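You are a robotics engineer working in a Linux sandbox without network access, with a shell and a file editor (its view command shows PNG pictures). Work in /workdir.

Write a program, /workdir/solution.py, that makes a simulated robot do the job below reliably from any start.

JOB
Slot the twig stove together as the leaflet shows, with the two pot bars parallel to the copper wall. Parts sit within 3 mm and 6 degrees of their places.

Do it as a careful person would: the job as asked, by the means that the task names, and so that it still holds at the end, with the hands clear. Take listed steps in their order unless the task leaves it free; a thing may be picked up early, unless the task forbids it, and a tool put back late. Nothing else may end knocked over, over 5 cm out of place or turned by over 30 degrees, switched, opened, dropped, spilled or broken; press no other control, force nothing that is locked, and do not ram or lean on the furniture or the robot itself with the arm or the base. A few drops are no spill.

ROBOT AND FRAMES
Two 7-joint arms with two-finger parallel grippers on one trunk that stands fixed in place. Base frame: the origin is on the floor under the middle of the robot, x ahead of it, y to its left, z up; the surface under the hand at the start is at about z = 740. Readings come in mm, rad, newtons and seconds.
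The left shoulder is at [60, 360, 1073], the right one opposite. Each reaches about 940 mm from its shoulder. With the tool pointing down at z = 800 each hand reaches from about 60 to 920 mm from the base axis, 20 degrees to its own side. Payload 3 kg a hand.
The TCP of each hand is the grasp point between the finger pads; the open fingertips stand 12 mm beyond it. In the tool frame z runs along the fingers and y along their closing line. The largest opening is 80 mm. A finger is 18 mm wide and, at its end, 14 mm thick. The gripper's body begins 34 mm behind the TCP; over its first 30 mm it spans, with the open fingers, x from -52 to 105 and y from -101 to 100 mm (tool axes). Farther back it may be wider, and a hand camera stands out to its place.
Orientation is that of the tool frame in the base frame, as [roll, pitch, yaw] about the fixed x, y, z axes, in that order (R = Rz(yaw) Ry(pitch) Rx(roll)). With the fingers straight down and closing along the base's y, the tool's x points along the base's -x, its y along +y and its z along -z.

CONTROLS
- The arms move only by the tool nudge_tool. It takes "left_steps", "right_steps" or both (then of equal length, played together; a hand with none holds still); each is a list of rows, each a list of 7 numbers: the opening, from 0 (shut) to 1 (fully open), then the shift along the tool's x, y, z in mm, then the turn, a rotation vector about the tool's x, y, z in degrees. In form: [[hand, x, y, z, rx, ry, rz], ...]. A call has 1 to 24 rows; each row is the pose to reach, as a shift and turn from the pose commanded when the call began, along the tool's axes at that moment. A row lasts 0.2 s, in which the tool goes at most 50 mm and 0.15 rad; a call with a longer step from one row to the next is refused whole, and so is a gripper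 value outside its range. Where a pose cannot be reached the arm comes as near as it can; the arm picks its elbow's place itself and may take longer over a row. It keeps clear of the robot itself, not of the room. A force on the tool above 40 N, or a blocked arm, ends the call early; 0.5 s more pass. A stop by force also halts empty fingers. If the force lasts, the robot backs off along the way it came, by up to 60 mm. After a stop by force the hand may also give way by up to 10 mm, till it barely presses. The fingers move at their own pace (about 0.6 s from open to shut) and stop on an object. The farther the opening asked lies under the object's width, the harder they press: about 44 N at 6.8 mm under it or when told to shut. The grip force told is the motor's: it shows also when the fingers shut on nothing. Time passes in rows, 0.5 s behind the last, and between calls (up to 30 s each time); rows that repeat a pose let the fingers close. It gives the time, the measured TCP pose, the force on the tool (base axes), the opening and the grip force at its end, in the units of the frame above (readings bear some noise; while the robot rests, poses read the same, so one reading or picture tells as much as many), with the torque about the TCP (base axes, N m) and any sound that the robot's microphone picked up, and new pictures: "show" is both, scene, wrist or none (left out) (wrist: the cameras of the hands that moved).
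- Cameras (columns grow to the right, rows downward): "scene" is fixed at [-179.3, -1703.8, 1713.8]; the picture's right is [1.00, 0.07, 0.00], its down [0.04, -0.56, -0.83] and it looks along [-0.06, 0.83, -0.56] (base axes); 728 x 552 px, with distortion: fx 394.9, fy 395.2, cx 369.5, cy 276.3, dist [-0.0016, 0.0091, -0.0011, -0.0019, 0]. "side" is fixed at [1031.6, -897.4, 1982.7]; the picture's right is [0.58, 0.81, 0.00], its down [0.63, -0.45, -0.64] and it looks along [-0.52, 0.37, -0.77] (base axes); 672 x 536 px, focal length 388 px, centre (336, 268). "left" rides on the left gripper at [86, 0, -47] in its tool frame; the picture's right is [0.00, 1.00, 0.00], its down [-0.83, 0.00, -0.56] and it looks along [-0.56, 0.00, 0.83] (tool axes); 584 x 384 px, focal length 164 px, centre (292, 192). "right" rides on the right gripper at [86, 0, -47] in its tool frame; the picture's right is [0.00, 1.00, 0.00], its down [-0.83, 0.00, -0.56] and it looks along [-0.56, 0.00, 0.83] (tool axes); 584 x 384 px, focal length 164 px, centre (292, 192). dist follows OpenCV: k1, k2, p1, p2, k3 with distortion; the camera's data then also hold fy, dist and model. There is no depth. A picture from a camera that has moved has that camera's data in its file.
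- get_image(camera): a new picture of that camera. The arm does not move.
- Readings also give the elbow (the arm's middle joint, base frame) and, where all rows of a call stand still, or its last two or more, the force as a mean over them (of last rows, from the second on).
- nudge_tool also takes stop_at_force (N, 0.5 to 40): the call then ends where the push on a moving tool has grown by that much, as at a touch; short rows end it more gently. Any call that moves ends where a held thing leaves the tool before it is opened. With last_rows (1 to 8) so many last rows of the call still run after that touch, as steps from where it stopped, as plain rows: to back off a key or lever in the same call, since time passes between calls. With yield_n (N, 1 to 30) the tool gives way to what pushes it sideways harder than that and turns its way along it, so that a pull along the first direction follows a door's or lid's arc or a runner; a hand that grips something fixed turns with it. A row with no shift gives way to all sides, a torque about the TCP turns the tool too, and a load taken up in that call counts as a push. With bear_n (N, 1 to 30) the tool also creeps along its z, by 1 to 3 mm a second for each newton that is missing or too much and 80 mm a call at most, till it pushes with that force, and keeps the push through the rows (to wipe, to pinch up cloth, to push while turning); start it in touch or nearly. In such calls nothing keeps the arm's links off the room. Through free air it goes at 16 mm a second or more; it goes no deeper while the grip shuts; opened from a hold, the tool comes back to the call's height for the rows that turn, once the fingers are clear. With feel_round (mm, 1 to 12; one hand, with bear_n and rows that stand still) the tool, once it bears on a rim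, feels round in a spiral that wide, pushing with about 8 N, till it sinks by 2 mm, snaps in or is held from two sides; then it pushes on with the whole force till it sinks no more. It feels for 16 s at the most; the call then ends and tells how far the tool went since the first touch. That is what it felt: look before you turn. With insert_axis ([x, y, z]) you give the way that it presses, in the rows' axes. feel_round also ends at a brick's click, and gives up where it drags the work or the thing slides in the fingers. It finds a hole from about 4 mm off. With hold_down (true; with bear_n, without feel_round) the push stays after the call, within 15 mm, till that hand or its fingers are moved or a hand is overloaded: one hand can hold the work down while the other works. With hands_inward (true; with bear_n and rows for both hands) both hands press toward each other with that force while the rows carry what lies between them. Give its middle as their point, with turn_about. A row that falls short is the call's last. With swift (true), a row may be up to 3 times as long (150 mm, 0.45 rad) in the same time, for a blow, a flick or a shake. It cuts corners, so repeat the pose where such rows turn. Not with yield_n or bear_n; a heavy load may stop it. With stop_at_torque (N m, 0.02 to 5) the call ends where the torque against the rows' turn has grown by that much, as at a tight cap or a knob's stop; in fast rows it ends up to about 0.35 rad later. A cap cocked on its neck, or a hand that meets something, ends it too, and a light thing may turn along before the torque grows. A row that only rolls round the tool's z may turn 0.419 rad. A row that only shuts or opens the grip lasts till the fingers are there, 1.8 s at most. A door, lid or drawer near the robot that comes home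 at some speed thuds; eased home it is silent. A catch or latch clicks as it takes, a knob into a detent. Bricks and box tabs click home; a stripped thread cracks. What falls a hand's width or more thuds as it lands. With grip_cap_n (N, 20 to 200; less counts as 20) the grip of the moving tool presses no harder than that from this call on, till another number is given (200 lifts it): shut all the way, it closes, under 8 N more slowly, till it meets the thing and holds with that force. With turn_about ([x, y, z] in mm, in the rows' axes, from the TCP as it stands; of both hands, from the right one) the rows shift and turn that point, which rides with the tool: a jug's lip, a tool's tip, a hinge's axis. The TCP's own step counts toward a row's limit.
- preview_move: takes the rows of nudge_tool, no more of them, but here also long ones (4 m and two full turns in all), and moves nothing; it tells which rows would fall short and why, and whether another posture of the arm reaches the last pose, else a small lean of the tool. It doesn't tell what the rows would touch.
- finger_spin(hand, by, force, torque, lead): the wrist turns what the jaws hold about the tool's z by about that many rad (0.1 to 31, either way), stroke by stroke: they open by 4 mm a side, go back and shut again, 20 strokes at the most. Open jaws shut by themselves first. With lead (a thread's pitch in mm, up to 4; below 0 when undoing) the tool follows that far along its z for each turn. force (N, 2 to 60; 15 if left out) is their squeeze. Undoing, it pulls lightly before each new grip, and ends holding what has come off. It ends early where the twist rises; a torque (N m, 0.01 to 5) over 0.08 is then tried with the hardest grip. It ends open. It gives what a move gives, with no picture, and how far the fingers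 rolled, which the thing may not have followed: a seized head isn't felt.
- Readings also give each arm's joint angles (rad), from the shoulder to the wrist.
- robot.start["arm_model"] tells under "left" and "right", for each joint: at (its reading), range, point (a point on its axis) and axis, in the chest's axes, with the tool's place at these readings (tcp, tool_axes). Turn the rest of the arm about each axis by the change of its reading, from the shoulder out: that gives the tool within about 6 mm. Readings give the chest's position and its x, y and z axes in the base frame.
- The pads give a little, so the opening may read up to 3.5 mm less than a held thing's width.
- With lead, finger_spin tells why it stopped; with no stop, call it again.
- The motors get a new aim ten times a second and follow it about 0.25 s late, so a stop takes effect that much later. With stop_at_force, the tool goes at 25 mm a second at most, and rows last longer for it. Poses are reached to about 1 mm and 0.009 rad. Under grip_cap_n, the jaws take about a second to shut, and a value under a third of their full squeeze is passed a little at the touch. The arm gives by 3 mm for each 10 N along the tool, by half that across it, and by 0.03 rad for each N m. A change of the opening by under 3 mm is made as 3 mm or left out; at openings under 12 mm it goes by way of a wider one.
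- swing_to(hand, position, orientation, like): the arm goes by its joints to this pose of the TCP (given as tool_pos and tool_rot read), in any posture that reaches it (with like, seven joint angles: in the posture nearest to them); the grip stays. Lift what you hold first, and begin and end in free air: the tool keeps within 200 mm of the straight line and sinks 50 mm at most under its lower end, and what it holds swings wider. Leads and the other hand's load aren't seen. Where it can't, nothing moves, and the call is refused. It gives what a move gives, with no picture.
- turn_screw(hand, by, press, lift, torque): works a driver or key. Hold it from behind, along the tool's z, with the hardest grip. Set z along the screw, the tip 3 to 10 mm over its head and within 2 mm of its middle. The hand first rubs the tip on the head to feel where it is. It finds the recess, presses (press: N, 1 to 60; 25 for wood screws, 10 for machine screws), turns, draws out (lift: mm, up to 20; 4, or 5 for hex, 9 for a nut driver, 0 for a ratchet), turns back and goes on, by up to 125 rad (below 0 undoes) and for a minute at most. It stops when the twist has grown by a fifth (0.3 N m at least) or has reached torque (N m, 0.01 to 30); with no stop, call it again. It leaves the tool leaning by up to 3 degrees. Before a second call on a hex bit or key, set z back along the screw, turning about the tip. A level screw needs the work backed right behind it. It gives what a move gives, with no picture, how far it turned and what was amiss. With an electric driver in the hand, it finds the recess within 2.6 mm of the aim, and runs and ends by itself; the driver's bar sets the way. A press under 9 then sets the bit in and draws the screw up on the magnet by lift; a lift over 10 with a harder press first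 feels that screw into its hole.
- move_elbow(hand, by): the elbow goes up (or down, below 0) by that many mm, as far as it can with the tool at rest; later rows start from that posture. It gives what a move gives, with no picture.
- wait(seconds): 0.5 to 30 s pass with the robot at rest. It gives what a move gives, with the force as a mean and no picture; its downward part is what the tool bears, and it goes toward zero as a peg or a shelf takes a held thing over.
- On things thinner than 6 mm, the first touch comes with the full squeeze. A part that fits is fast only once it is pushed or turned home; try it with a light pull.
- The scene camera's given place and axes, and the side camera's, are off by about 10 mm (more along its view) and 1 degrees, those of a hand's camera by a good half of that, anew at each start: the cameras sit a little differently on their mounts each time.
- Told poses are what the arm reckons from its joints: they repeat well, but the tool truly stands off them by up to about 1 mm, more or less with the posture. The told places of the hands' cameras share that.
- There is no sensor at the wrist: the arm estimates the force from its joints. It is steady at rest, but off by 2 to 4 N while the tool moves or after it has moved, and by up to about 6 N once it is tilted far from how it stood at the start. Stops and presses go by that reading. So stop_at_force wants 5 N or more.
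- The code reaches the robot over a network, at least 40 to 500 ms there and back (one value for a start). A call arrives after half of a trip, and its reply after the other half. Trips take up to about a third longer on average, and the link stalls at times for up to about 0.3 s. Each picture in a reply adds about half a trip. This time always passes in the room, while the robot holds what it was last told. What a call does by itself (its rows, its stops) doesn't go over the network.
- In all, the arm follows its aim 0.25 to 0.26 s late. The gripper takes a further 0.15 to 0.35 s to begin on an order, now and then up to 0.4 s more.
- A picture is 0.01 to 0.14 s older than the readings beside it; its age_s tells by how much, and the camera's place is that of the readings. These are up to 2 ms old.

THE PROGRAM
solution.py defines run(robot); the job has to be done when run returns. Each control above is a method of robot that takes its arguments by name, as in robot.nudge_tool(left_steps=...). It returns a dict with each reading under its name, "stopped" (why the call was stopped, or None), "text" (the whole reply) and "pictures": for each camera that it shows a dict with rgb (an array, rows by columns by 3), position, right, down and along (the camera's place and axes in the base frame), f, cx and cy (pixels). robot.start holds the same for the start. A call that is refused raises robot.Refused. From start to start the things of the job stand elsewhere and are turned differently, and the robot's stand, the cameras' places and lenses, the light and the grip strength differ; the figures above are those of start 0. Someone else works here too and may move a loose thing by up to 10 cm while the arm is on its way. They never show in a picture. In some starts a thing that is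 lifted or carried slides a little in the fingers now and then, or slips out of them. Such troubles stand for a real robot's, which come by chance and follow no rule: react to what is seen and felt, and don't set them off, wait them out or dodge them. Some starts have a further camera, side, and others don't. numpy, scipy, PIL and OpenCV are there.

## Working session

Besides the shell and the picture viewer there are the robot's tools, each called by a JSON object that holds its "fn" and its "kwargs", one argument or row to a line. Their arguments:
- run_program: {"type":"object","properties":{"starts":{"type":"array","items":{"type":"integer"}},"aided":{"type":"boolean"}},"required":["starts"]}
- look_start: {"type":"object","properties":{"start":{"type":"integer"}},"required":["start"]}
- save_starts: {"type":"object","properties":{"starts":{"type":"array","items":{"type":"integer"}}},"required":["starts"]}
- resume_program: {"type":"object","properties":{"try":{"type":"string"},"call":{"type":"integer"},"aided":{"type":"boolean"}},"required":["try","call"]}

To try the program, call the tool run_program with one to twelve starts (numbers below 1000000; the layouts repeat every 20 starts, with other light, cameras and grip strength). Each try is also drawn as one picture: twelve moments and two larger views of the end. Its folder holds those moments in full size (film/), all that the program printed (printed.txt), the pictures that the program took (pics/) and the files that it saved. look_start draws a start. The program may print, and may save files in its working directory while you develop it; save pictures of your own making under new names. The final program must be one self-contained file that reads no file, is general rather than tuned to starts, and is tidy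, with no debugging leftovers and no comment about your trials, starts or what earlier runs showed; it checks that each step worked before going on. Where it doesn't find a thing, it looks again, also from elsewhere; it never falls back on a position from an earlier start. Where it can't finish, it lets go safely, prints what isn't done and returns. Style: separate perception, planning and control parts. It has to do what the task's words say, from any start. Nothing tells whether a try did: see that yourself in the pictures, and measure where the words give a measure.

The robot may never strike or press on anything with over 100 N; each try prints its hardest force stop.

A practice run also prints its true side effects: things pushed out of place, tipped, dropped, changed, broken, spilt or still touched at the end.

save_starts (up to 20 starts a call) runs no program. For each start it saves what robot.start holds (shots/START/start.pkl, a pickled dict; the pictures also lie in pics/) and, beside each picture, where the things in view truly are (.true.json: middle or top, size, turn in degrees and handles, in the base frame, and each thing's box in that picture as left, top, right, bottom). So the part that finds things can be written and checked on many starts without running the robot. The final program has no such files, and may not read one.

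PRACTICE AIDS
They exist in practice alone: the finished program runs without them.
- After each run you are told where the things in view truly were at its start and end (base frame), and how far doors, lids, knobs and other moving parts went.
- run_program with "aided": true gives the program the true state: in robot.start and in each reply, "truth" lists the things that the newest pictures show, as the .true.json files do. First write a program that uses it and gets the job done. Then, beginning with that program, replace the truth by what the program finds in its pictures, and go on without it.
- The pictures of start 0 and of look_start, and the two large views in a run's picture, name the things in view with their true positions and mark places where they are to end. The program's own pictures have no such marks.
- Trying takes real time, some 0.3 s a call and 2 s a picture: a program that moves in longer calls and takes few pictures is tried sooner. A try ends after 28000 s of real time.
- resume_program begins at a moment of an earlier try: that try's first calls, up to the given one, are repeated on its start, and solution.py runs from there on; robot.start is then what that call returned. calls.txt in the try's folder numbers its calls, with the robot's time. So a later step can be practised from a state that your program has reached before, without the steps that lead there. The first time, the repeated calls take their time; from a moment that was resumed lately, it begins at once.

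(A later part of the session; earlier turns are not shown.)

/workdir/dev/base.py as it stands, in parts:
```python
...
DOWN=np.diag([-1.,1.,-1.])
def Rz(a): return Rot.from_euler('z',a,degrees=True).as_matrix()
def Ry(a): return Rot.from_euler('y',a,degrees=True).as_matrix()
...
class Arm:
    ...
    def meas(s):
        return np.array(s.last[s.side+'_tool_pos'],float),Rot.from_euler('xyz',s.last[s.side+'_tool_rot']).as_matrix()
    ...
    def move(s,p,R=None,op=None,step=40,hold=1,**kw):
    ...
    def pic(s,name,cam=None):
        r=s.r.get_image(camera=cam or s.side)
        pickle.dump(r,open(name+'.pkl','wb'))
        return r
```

View /workdir/tmp/leaf_all.png

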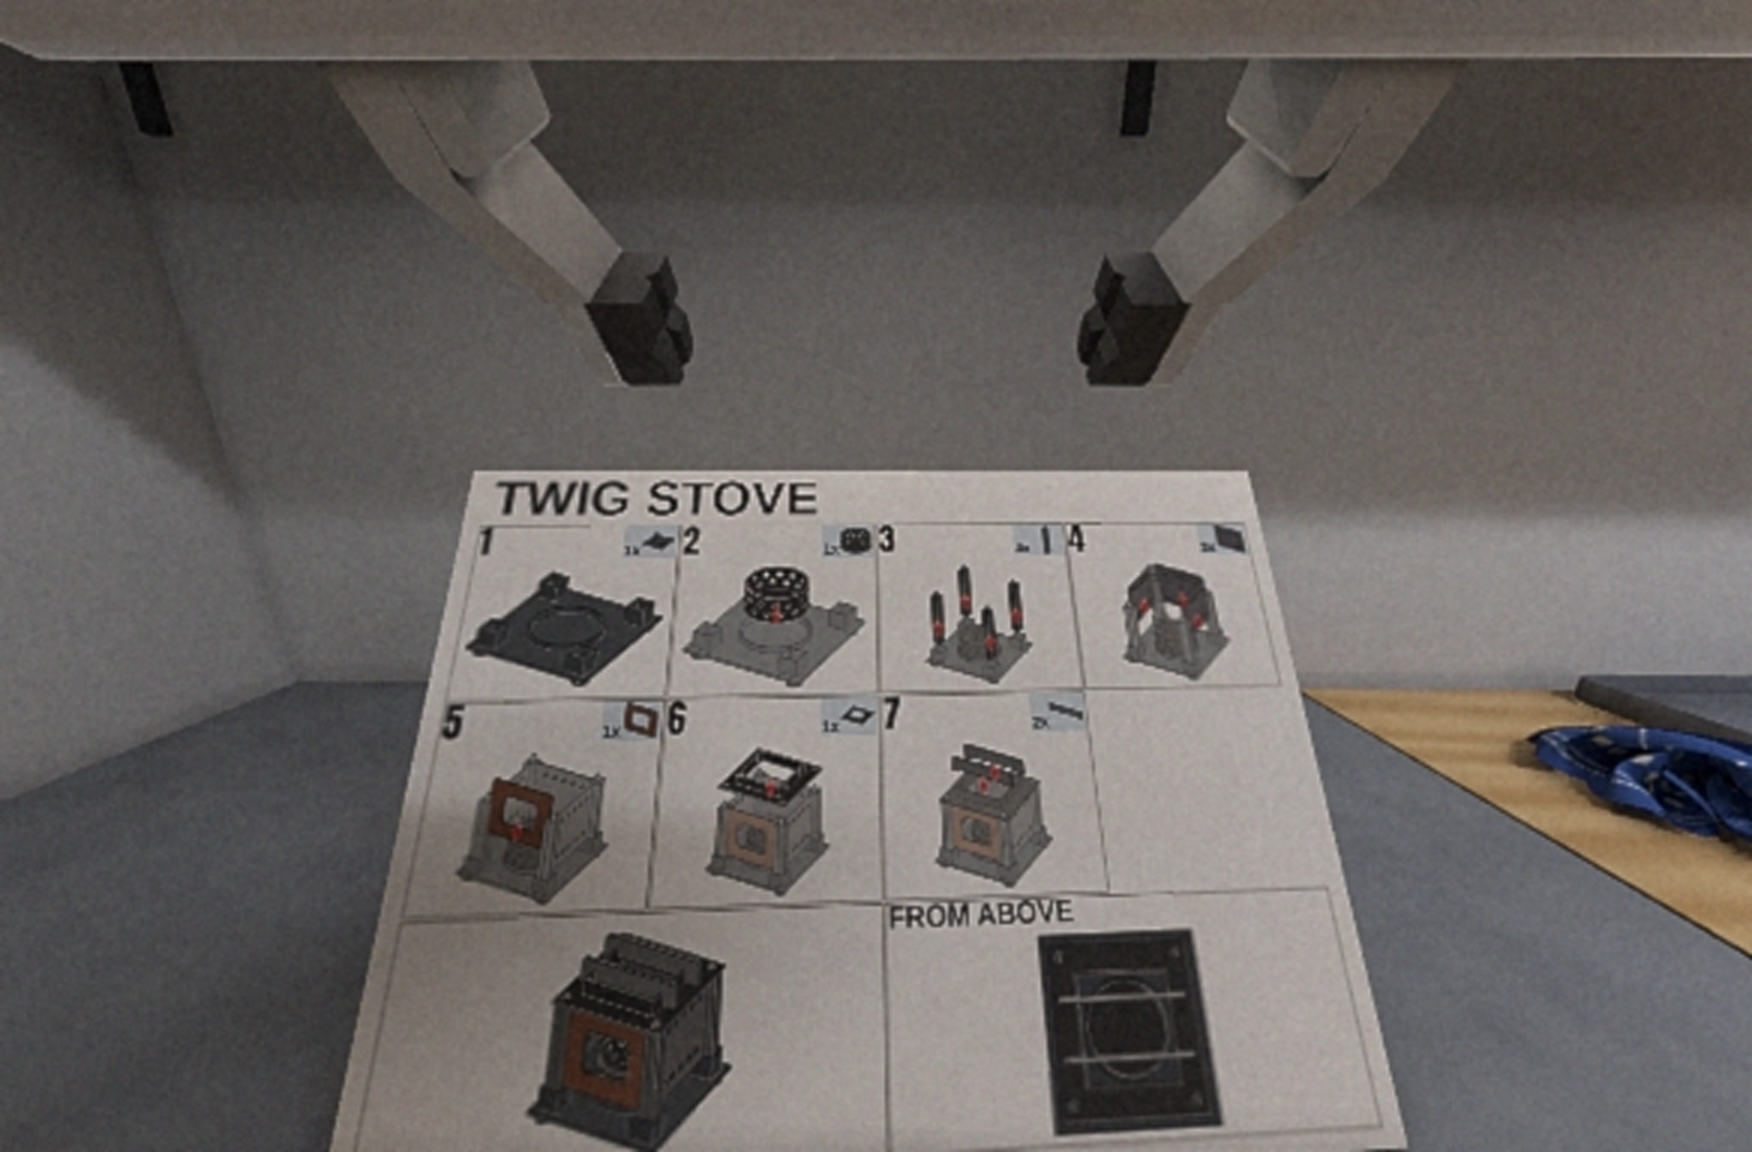

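View /workdir/tmp/leaf_1.png

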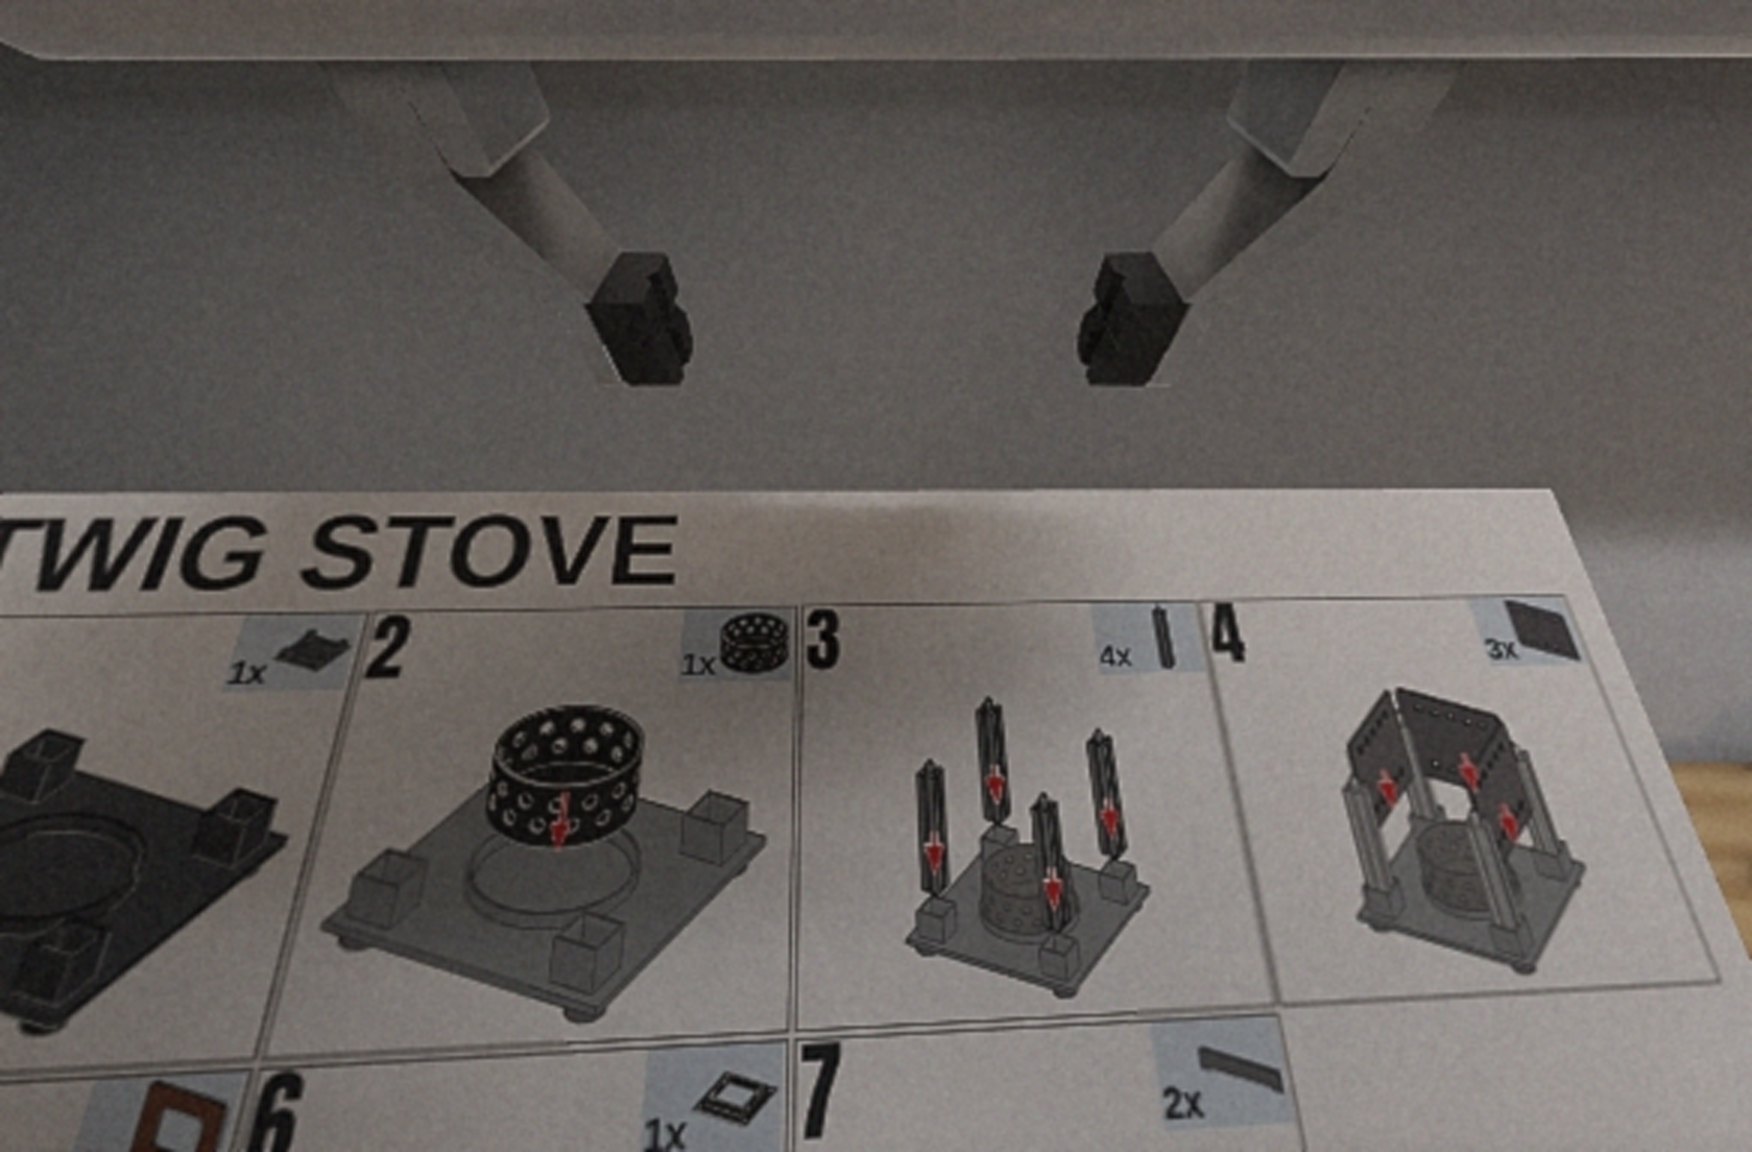

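View /workdir/tmp/leaf_3.png

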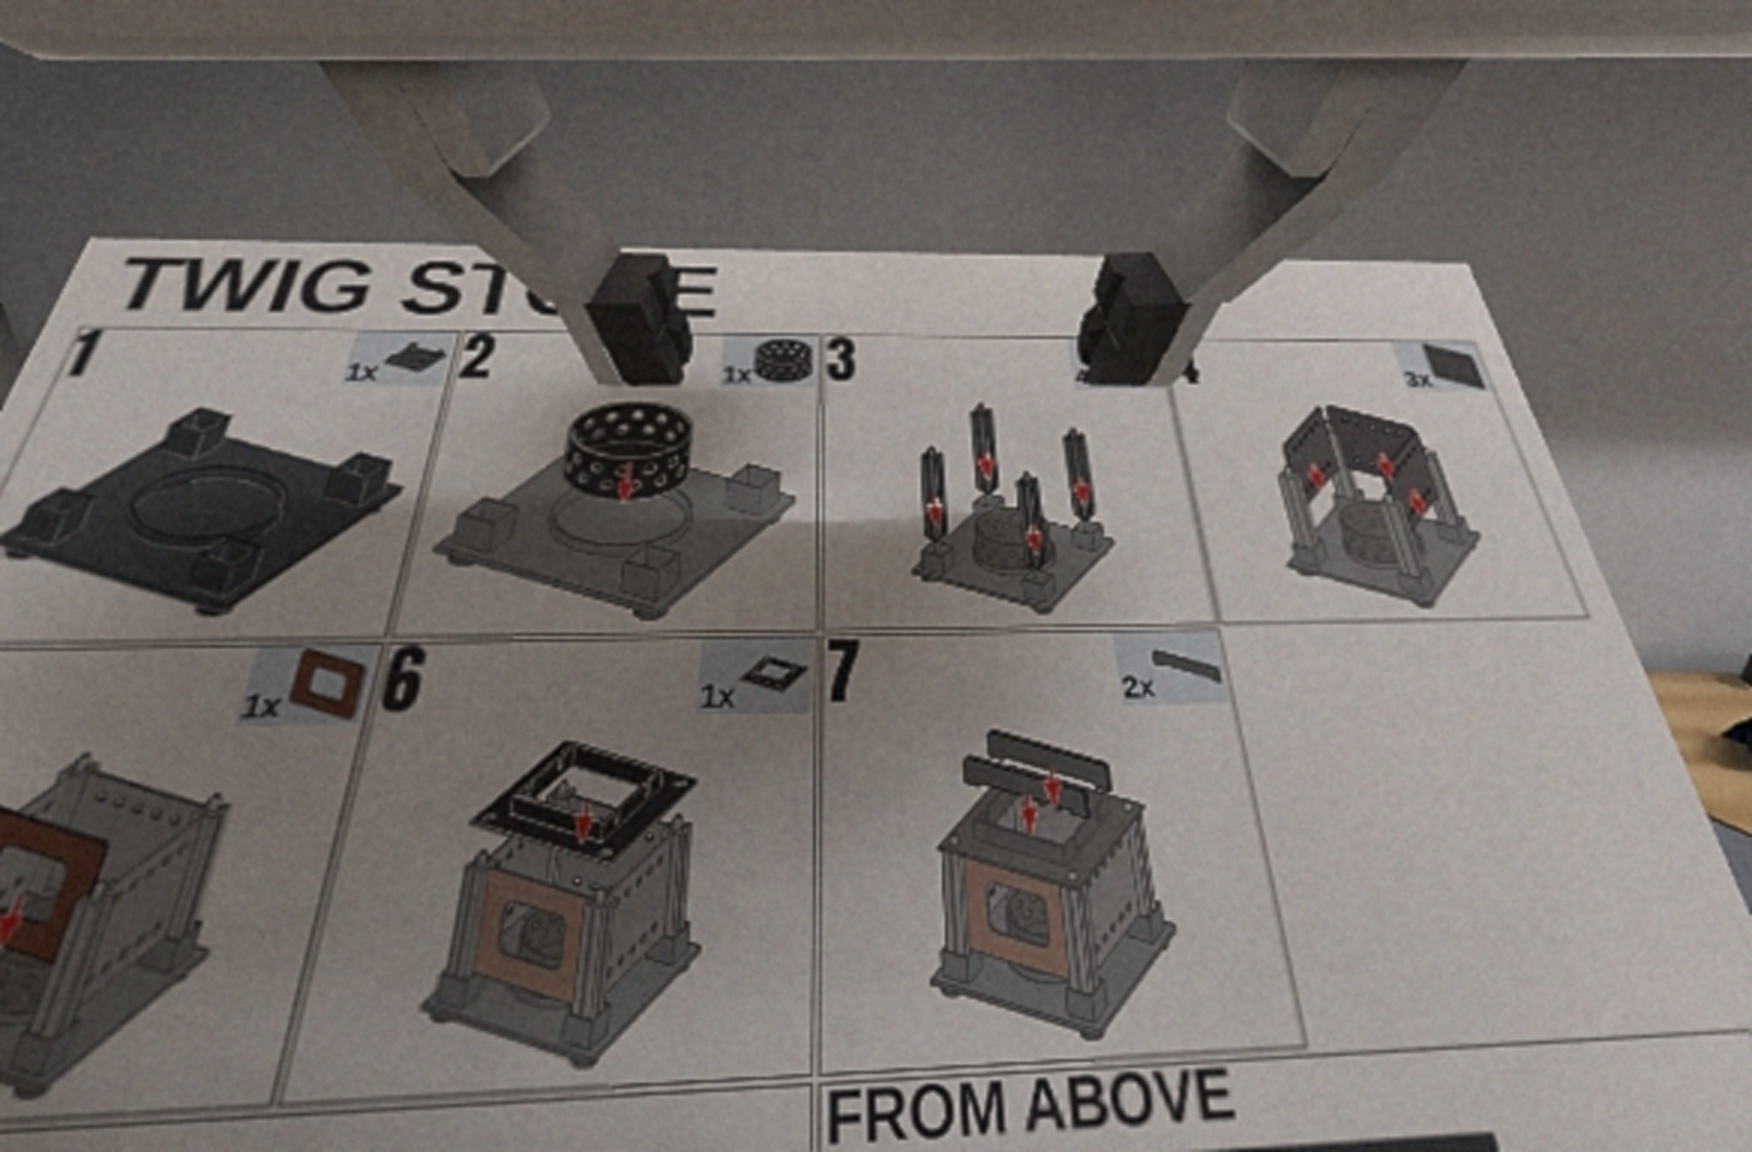

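View /workdir/tmp/leaf_7.png

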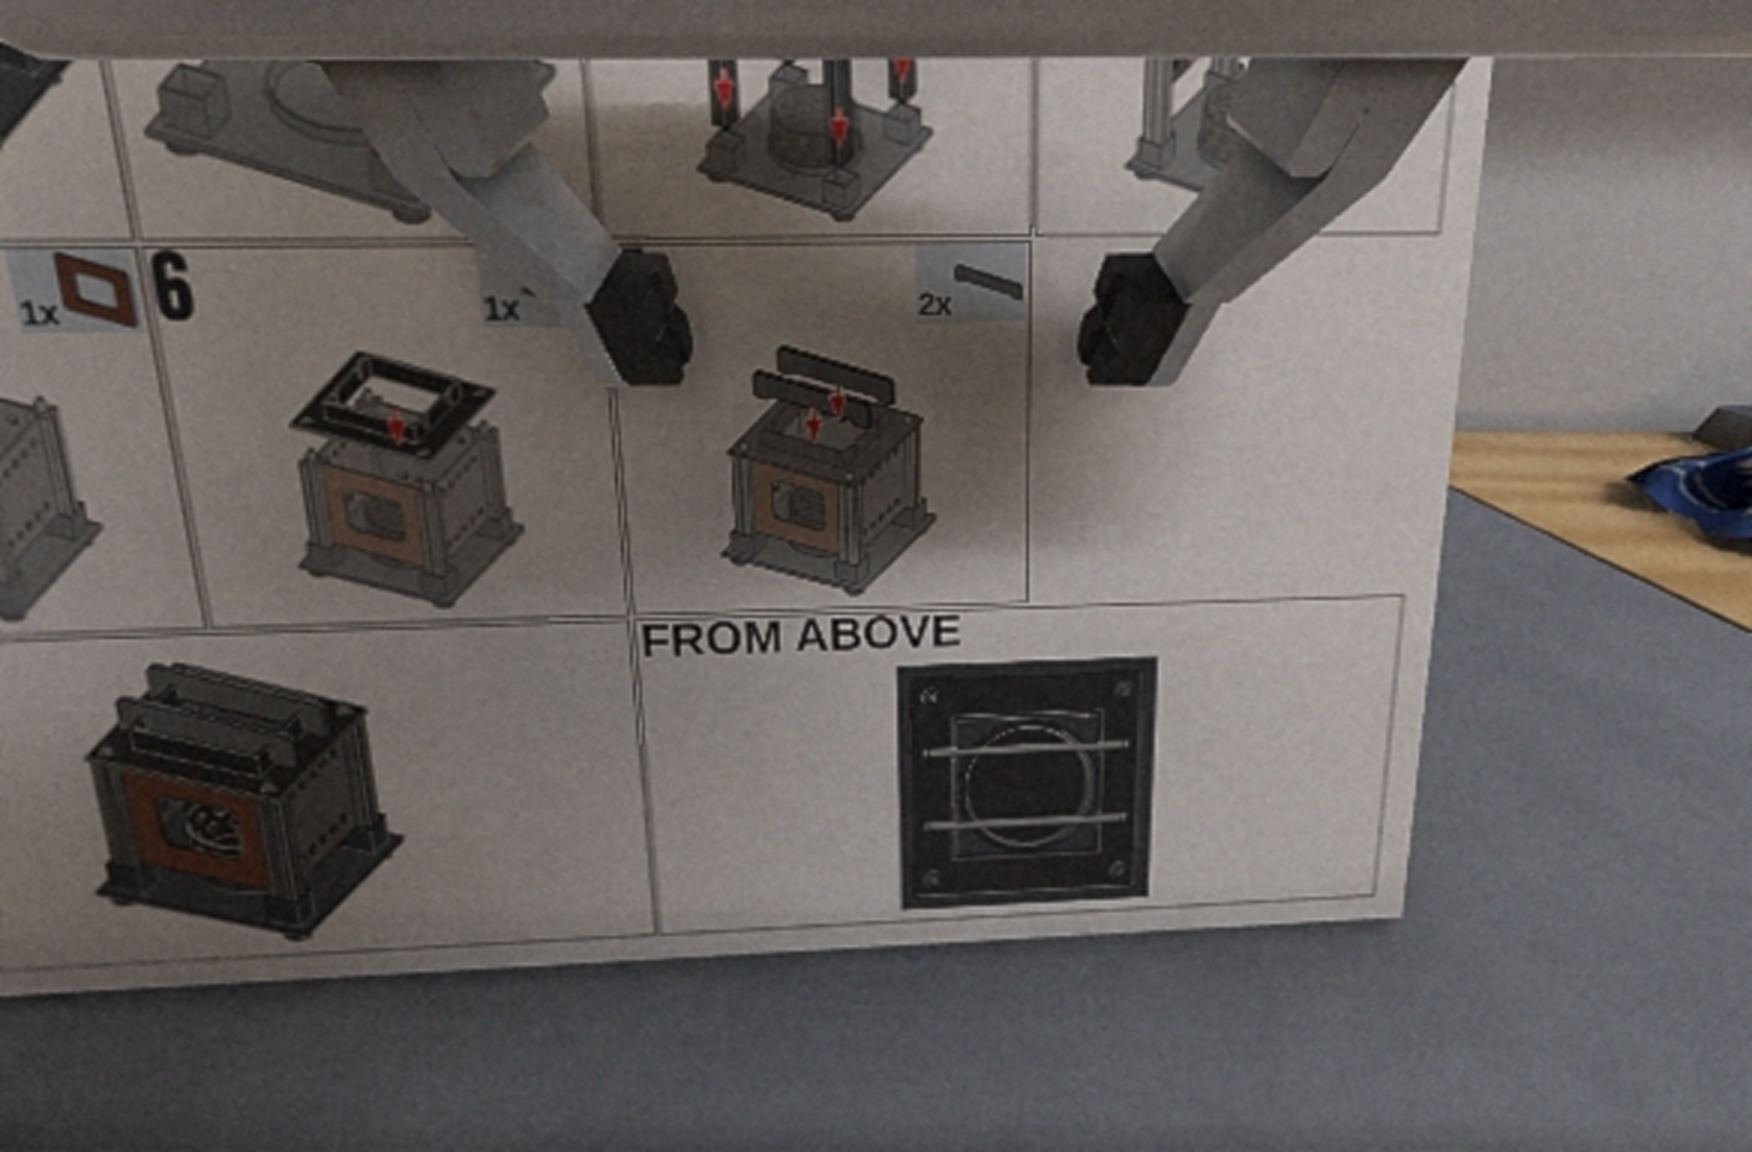

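View /workdir/runs/002_start6/film.png

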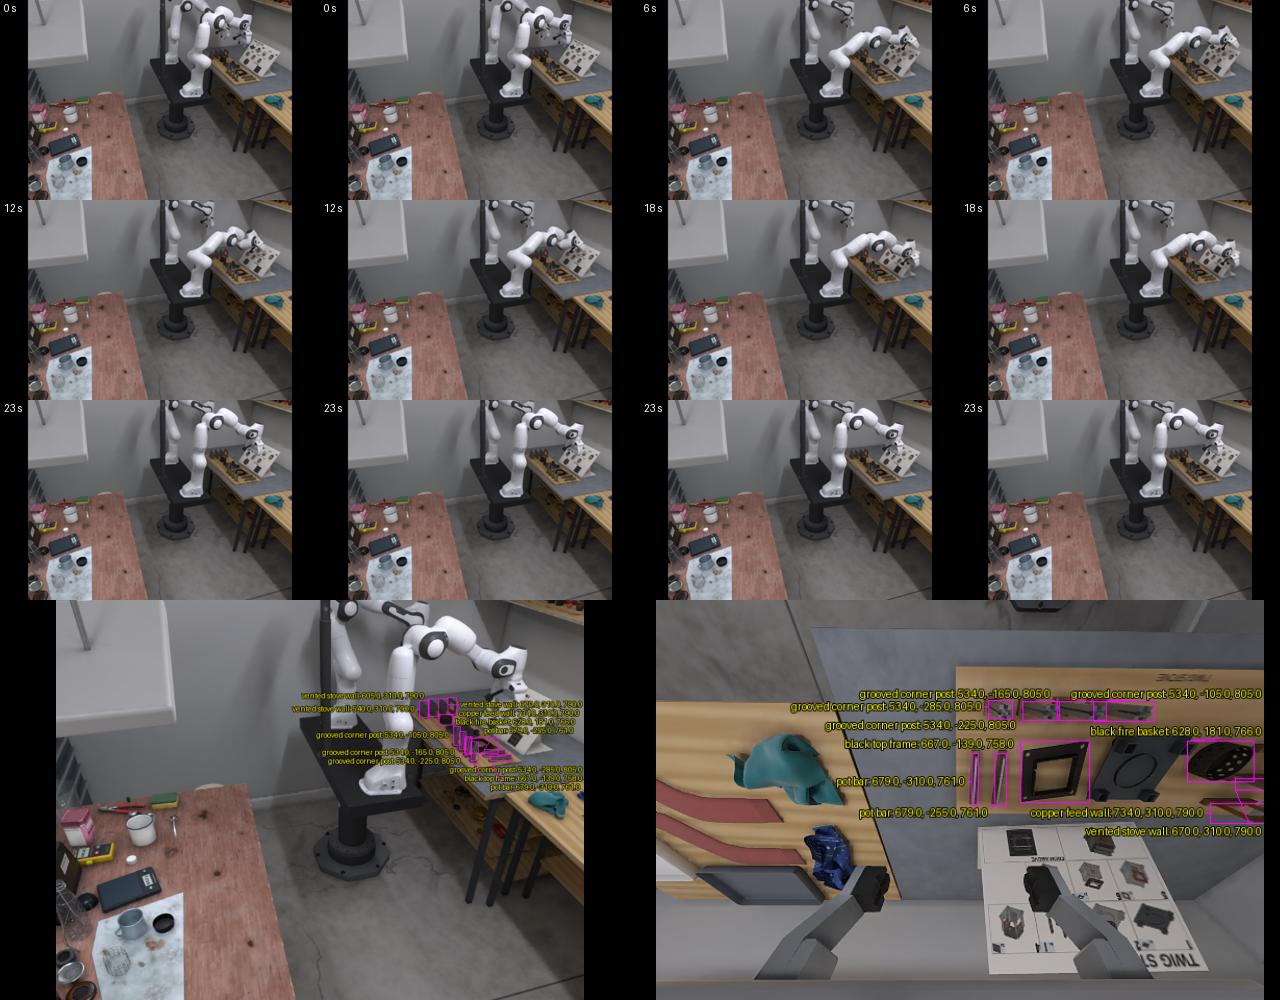

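```bash
cd /workdir; cat dev/base.py > solution.py; cat >> solution.py <<'E'
def run(robot):
    R=Arm(robot,'right'); L=Arm(robot,'left')
    L.move([450,450,1100],DOWN)
    def v(A,name,p,yaw=0,pitch=0,op=None):
        A.move(p,Rz(yaw)@Ry(pitch)@DOWN,op=op,hold=3)
        r=A.pic(name); r['state']=A.last; pickle.dump(r,open(name+'.pkl','wb'))
        m,Rm=A.meas()
        print(name,np.round(m-A.p,1),np.round(np.degrees(Rot.from_matrix(Rm@A.R.T).as_rotvec()),2),A.last[A.side+'_contact_force'],A.last[A.side+'_width'],A.last[A.side+'_joint angles'])
    v(R,'r_over',[660,-130,950])
    v(R,'r_post0',[620,-165,885])
    v(R,'r_post1',[560,-195,885])
    v(R,'r_post2',[534,-225,885])
    v(R,'r_post3',[470,-225,885])
    v(R,'r_post4',[480,-225,840],0,-20)
    v(R,'r_post5',[534,-225,880],0,-25,op=0.6)
    v(R,'r_post6',[534,-225,885],60,0,op=1)
    v(R,'r_post7',[534,-225,885],-60)
    v(R,'r_fr0',[740,-139,885],0)
    v(R,'r_fr1',[700,-139,835],0)
    v(R,'r_fr2',[690,-139,800],0)
    v(R,'r_fr3',[690,-139,840],-45)
    v(R,'r_fr4',[680,-160,835],-81)
    v(R,'r_fr5',[680,-139,795],-81)
    v(R,'r_bar0',[680,-255,800],-90)
    v(R,'r_bar1',[690,-280,840],-30)
    v(R,'r_bar2',[700,-282,800],0)
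    v(R,'r_o2',[700,-200,900],0)
    v(R,'r_pan0',[700,30,900],0)
    v(R,'r_pan1',[680,30,810],0)
    v(R,'r_pan2',[600,30,810],0)
    v(R,'r_pan3',[654,30,840],45)
    v(R,'r_pan4',[654,30,840],90,op=0.5)
    v(R,'r_pan5',[654,30,840],-45,op=0.2)
    v(R,'r_pan6',[654,30,900],-20,op=0)
    R.move([500,-400,1050],DOWN)
    v(L,'l_over',[660,200,950])
    v(L,'l_bas0',[680,170,850])
    v(L,'l_bas1',[628,181,815])
    v(L,'l_pan0',[654,30,850])
    v(L,'l_pan1',[654,30,850],-70)
    v(L,'l_w0',[760,310,860],0)
    v(L,'l_w1',[734,310,850],0)
    v(L,'l_w2',[640,310,860],-90)
    v(L,'l_w3',[605,310,850],90)
    v(L,'l_w4',[540,310,850],0)
    v(L,'l_w5',[470,310,850],0)
    v(L,'l_w6',[490,310,810],0,-25)
    L.move([450,350,1000],DOWN)
E
```

```text
(no output)
```

{"fn": "run_program", "kwargs": {
  "starts": [6],
  "aided": true
}}

```text
start 6: the program ran to its end; ended at 112 s after 80 calls; force stops 0; side effects: none; picture: runs/003_start6/film.png
truly, at the start (base frame, mm): black fire basket middle [628.0, 181.0, 766.0], turned -102.0 degrees; grooved corner post middle [534.0, -105.0, 805.0], turned -90.0 degrees; grooved corner post middle [534.0, -165.0, 805.0], turned -90.0 degrees; grooved corner post middle [534.0, -225.0, 805.0], turned -90.0 degrees; grooved corner post middle [534.0, -285.0, 805.0], turned -90.0 degrees; vented stove wall middle [540.0, 310.0, 790.0], turned -90.0 degrees; vented stove wall middle [605.0, 310.0, 790.0], turned -90.0 degrees; vented stove wall middle [670.0, 310.0, 790.0], turned -90.0 degrees; copper feed wall middle [734.0, 310.0, 790.0], turned -90.0 degrees; black top frame middle [667.0, -139.0, 758.0], turned -81.0 degrees; pot bar middle [679.0, -255.0, 761.0], turned 0.0 degrees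; pot bar middle [679.0, -310.0, 761.0], turned 0.0 degrees; square ash pan middle [654.0, 30.0, 765.0], turned -90.0 degrees; twig stove board middle [629.0, 30.0, 751.0], turned -90.0 degrees; twig stove leaflet middle [914.0, -75.0, 873.0], turned -87.0 degrees
truly, at the end (base frame, mm): black fire basket middle [628.0, 181.0, 766.0], turned -102.0 degrees; grooved corner post middle [534.0, -105.0, 805.0], turned -90.0 degrees; grooved corner post middle [534.0, -165.0, 805.0], turned -90.0 degrees; grooved corner post middle [534.0, -225.0, 805.0], turned -90.0 degrees; grooved corner post middle [534.0, -285.0, 805.0], turned -90.0 degrees; vented stove wall middle [540.0, 310.0, 790.0], turned -90.0 degrees; vented stove wall middle [605.0, 310.0, 790.0], turned -90.0 degrees; vented stove wall middle [670.0, 310.0, 790.0], turned -90.0 degrees; copper feed wall middle [734.0, 310.0, 790.0], turned -90.0 degrees; black top frame middle [667.0, -139.0, 758.0], turned -81.0 degrees; pot bar middle [679.0, -255.0, 761.0], turned 0.0 degrees; pot bar middle [679.0, -310.0, 761.0], turned 0.0 degrees; twig stove board middle [629.0, 30.0, 751.0], turned -90.0 degrees; square ash pan middle [654.0, 30.0, 765.0], turned -90.0 degrees
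 -0.4] 80.0 [-0.009, 0.581, 0.141, 1.883, -0.126, 0.684, 0.735]
r_bar2 [-0.4 -0.6  0.5] [ 0.21  0.11 -0.09] [1.2, 0.9, 0.1] 80.0 [-0.093, 0.693, 0.222, 1.824, -0.229, 0.651, 0.265]
r_o2 [ 0.2 -0.4 -0.3] [ 0.21  0.11 -0.09] [0.6, 0.4, 1.1] 80.0 [0.0, 0.552, 0.272, 1.77, -0.183, 0.846, 0.36]
r_pan0 [ 0.7 -1.1 -0.7] [ 0.21  0.11 -0.21] [-1.1, 0.2, 0.1] 80.0 [0.337, 0.848, 0.304, 1.267, -0.255, 1.063, 0.668]
r_pan1 [ 0.9 -0.2  0. ] [ 0.21  0.11 -0.09] [-0.2, 0.4, -0.4] 80.0 [0.354, 0.929, 0.272, 1.367, -0.278, 0.883, 0.702]
r_pan2 [ 0.6 -0.6 -0.7] [-0.09  0.   -0.21] [-0.8, -0.2, -0.3] 80.0 [0.372, 0.738, 0.279, 1.724, -0.288, 0.721, 0.801]
r_pan3 [ 1.  -0.4 -0.5] [-0.06 -0.06  0.01] [0.0, -1.1, 0.4] 80.0 [0.227, 0.841, 0.443, 1.501, -0.424, 0.895, 0.023]
r_pan4 [ 0.9  0.  -0.4] [-0.11  0.09 -0.3 ] [-1.8, -0.8, 2.1] 40.0 [0.14, 0.883, 0.564, 1.489, -0.543, 0.932, -0.698]
r_pan5 [ 0.3 -0.6  0.2] [0.14 0.11 0.1 ] [0.2, -0.2, 0.5] 15.9 [0.45, 0.785, 0.159, 1.517, -0.143, 0.852, 1.442]
r_pan6 [ 0.5 -0.1  0.1] [ 0.15 -0.18  0.03] [0.7, -0.6, -0.4] 0.0 [0.384, 0.698, 0.246, 1.515, -0.192, 0.948, 1.037]
l_over [ 0.   0.4 -0.8] [-0.03  0.11 -0.09] [0.3, 0.9, -0.6] 80.0 [0.154, 0.354, 0.115, 1.918, -0.052, 0.873, 0.293]
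l_bas0 [ 0.4  0.2 -0.1] [-0.03  0.11 -0.09] [-1.3, 0.0, -0.2] 80.0 [0.201, 0.593, 0.103, 1.824, -0.087, 0.73, 0.351]
l_bas1 [-0.2  0.3  0.4] [-0.03  0.11 -0.09] [-1.7, 0.5, 0.5] 80.0 [0.204, 0.539, 0.099, 2.039, -0.094, 0.569, 0.367]
l_pan0 [-0.3  0.1 -0.3] [-0.03  0.11 -0.09] [-0.4, -0.2, -0.2] 80.0 [0.4, 0.675, 0.122, 1.682, -0.108, 0.792, 0.571]
l_pan1 [ 0.1 -0.2  0.1] [ 0.07 -0.19  0.01] [0.0, 0.3, -0.2] 80.0 [0.211, 0.705, 0.34, 1.676, -0.307, 0.812, -0.532]
l_w0 [ 0.6  0.3 -0.1] [ 0.09 -0.   -0.09] [-1.1, 0.0, -0.7] 80.0 [0.023, 0.719, 0.059, 1.567, -0.054, 0.857, 0.101]
l_w1 [ 0.5  0.5 -0.1] [ 0.09 -0.   -0.09] [-0.4, 0.3, -0.8] 80.0 [0.021, 0.663, 0.059, 1.698, -0.056, 0.782, 0.106]
l_w2 [-0.1  0.  -0.1] [ 0.   -0.09  0.01] [-0.7, -0.1, -1.6] 80.0 [-0.281, 0.442, 0.367, 2.1, -0.26, 0.642, -1.309]
l_w3 [0.1 0.2 0. ] [ 0.11 -0.09 -0.18] [-0.6, 0.3, 0.3] 80.0 [0.281, 0.361, -0.183, 2.232, 0.119, 0.553, 1.578]
l_w4 [0.1 0.  0. ] [ 0.09 -0.   -0.09] [-0.5, 1.2, -0.7] 80.0 [0.04, 0.22, 0.061, 2.459, -0.035, 0.463, 0.129]
l_w5 [ 0.2  0.4 -0.1] [ 0.09 -0.   -0.09] [-0.3, 0.3, -0.6] 80.0 [0.045, 0.072, 0.072, 2.686, -0.019, 0.382, 0.134]
l_w6 [-0.2  0.3  0.3] [-0.03  0.19  0.08] [-0.5, -0.2, 0.8] 80.0 [0.569, 0.367, -0.469, 2.796, -0.229, -0.426, 0.393]
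```

```bash
cd /workdir; cat > dev/vis.py <<'E'
import cv2,pickle,numpy as np,sys
def load(run,n):
    r=pickle.load(open(f'/workdir/runs/{run}/{n}.pkl','rb'))
    return list(r['pictures'].values())[0]
def crop(run,n,box=None,s=2,g=0.7):
    im=load(run,n)['rgb'][:,:,::-1]
    if box: im=im[box[1]:box[3],box[0]:box[2]]
    im=(255*(im/255.)**g).astype(np.uint8)
    im=cv2.resize(im,None,fx=s,fy=s,interpolation=cv2.INTER_CUBIC)
    cv2.putText(im,n,(3,12),0,0.45,(0,255,255),1)
    return im
def grid(ims,nc,out):
    h=max(i.shape[0] for i in ims); w=max(i.shape[1] for i in ims)
    nr=(len(ims)+nc-1)//nc
    G=np.zeros((h*nr,w*nc,3),np.uint8)
    for k,i in enumerate(ims):
        if i.ndim==2: i=np.dstack([i]*3)
        G[k//nc*h:k//nc*h+i.shape[0],k%nc*w:k%nc*w+i.shape[1]]=i
    cv2.imwrite(out,G)
E
cd dev; python3 -c "
from vis import *
r='003_start6'
grid([crop(r,f'r_post{i}',(192,60,392,290),2.2) for i in range(8)],4,'../tmp/a.png')
"
```

```text
(no output)
```

View /workdir/tmp/a.png

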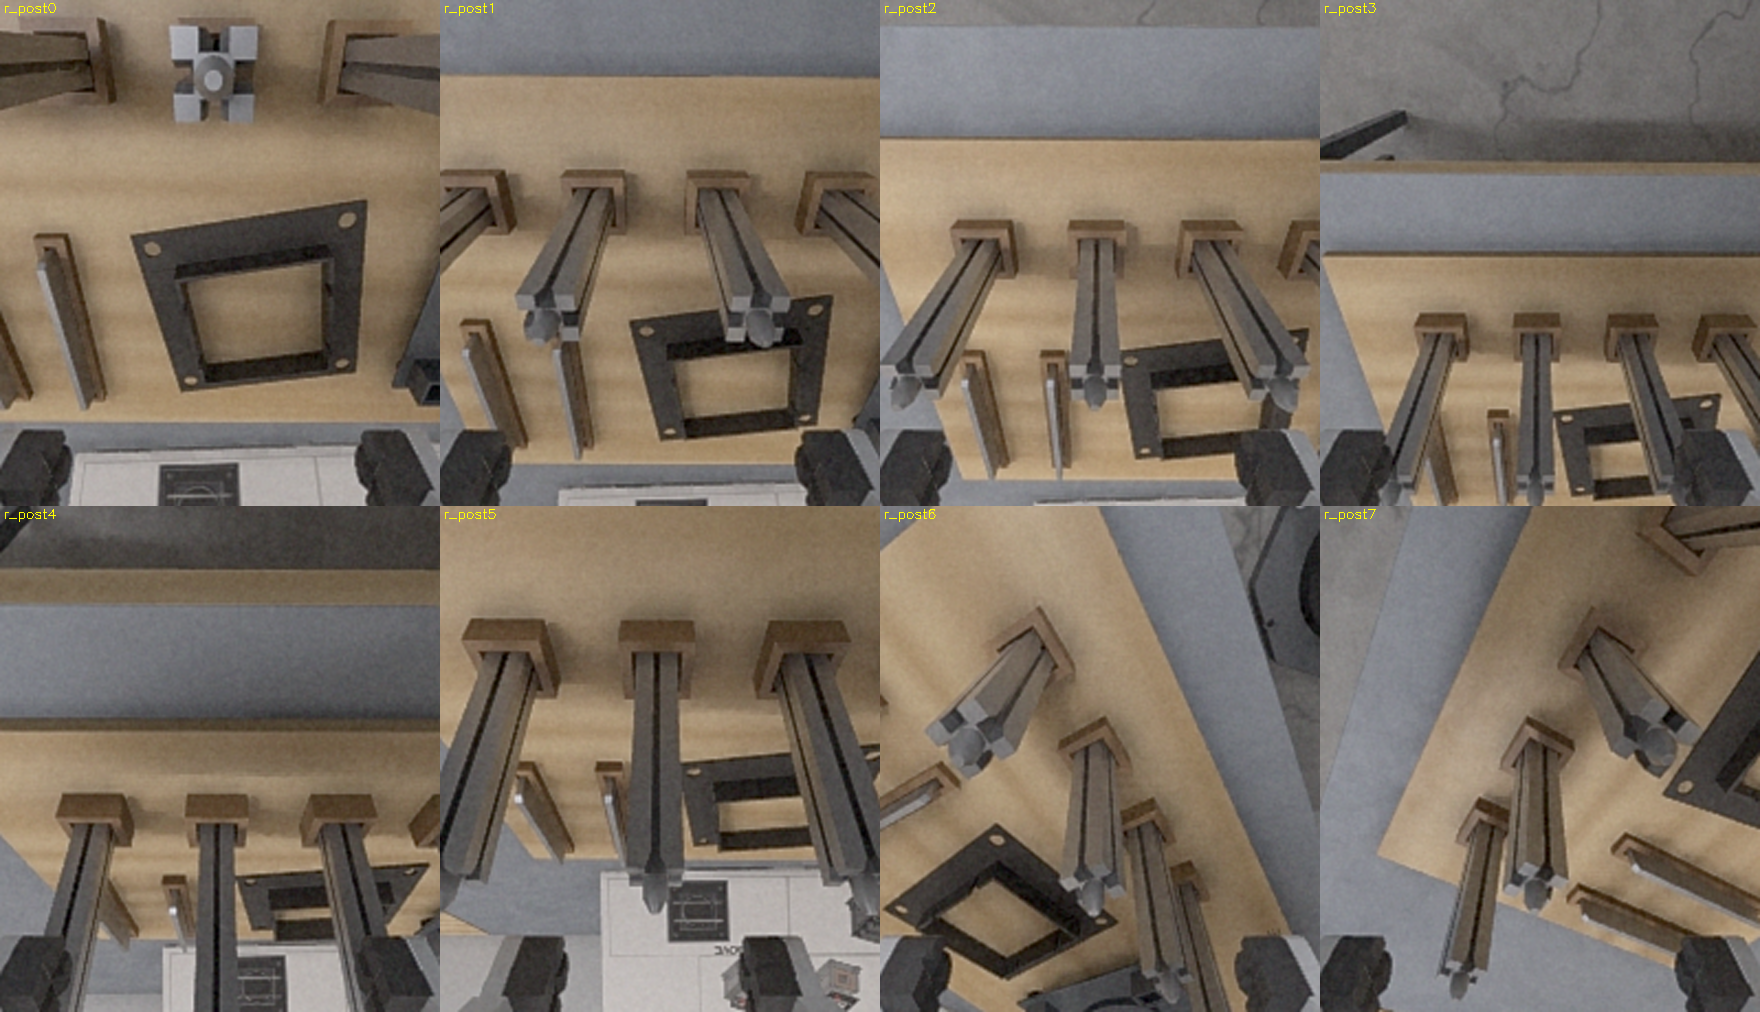

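```bash
cd /workdir/dev; python3 -c "
from vis import *
r='003_start6'
grid([crop(r,n,(162,20,422,250),2.2,0.55) for n in ['r_fr1','r_fr2','r_fr3','r_fr5','r_bar0','r_bar2']],3,'../tmp/a.png')
grid([crop(r,n,(162,20,422,270),2.2,0.55) for n in ['r_pan1','r_pan2','r_pan3','r_pan5','l_bas0','l_bas1']],3,'../tmp/b.png')
grid([crop(r,n,(162,50,422,300),2.2,0.6) for n in ['l_w0','l_w1','l_w2','l_w3','l_w4','l_w6']],3,'../tmp/c.png')
"
```

```text
(no output)
```

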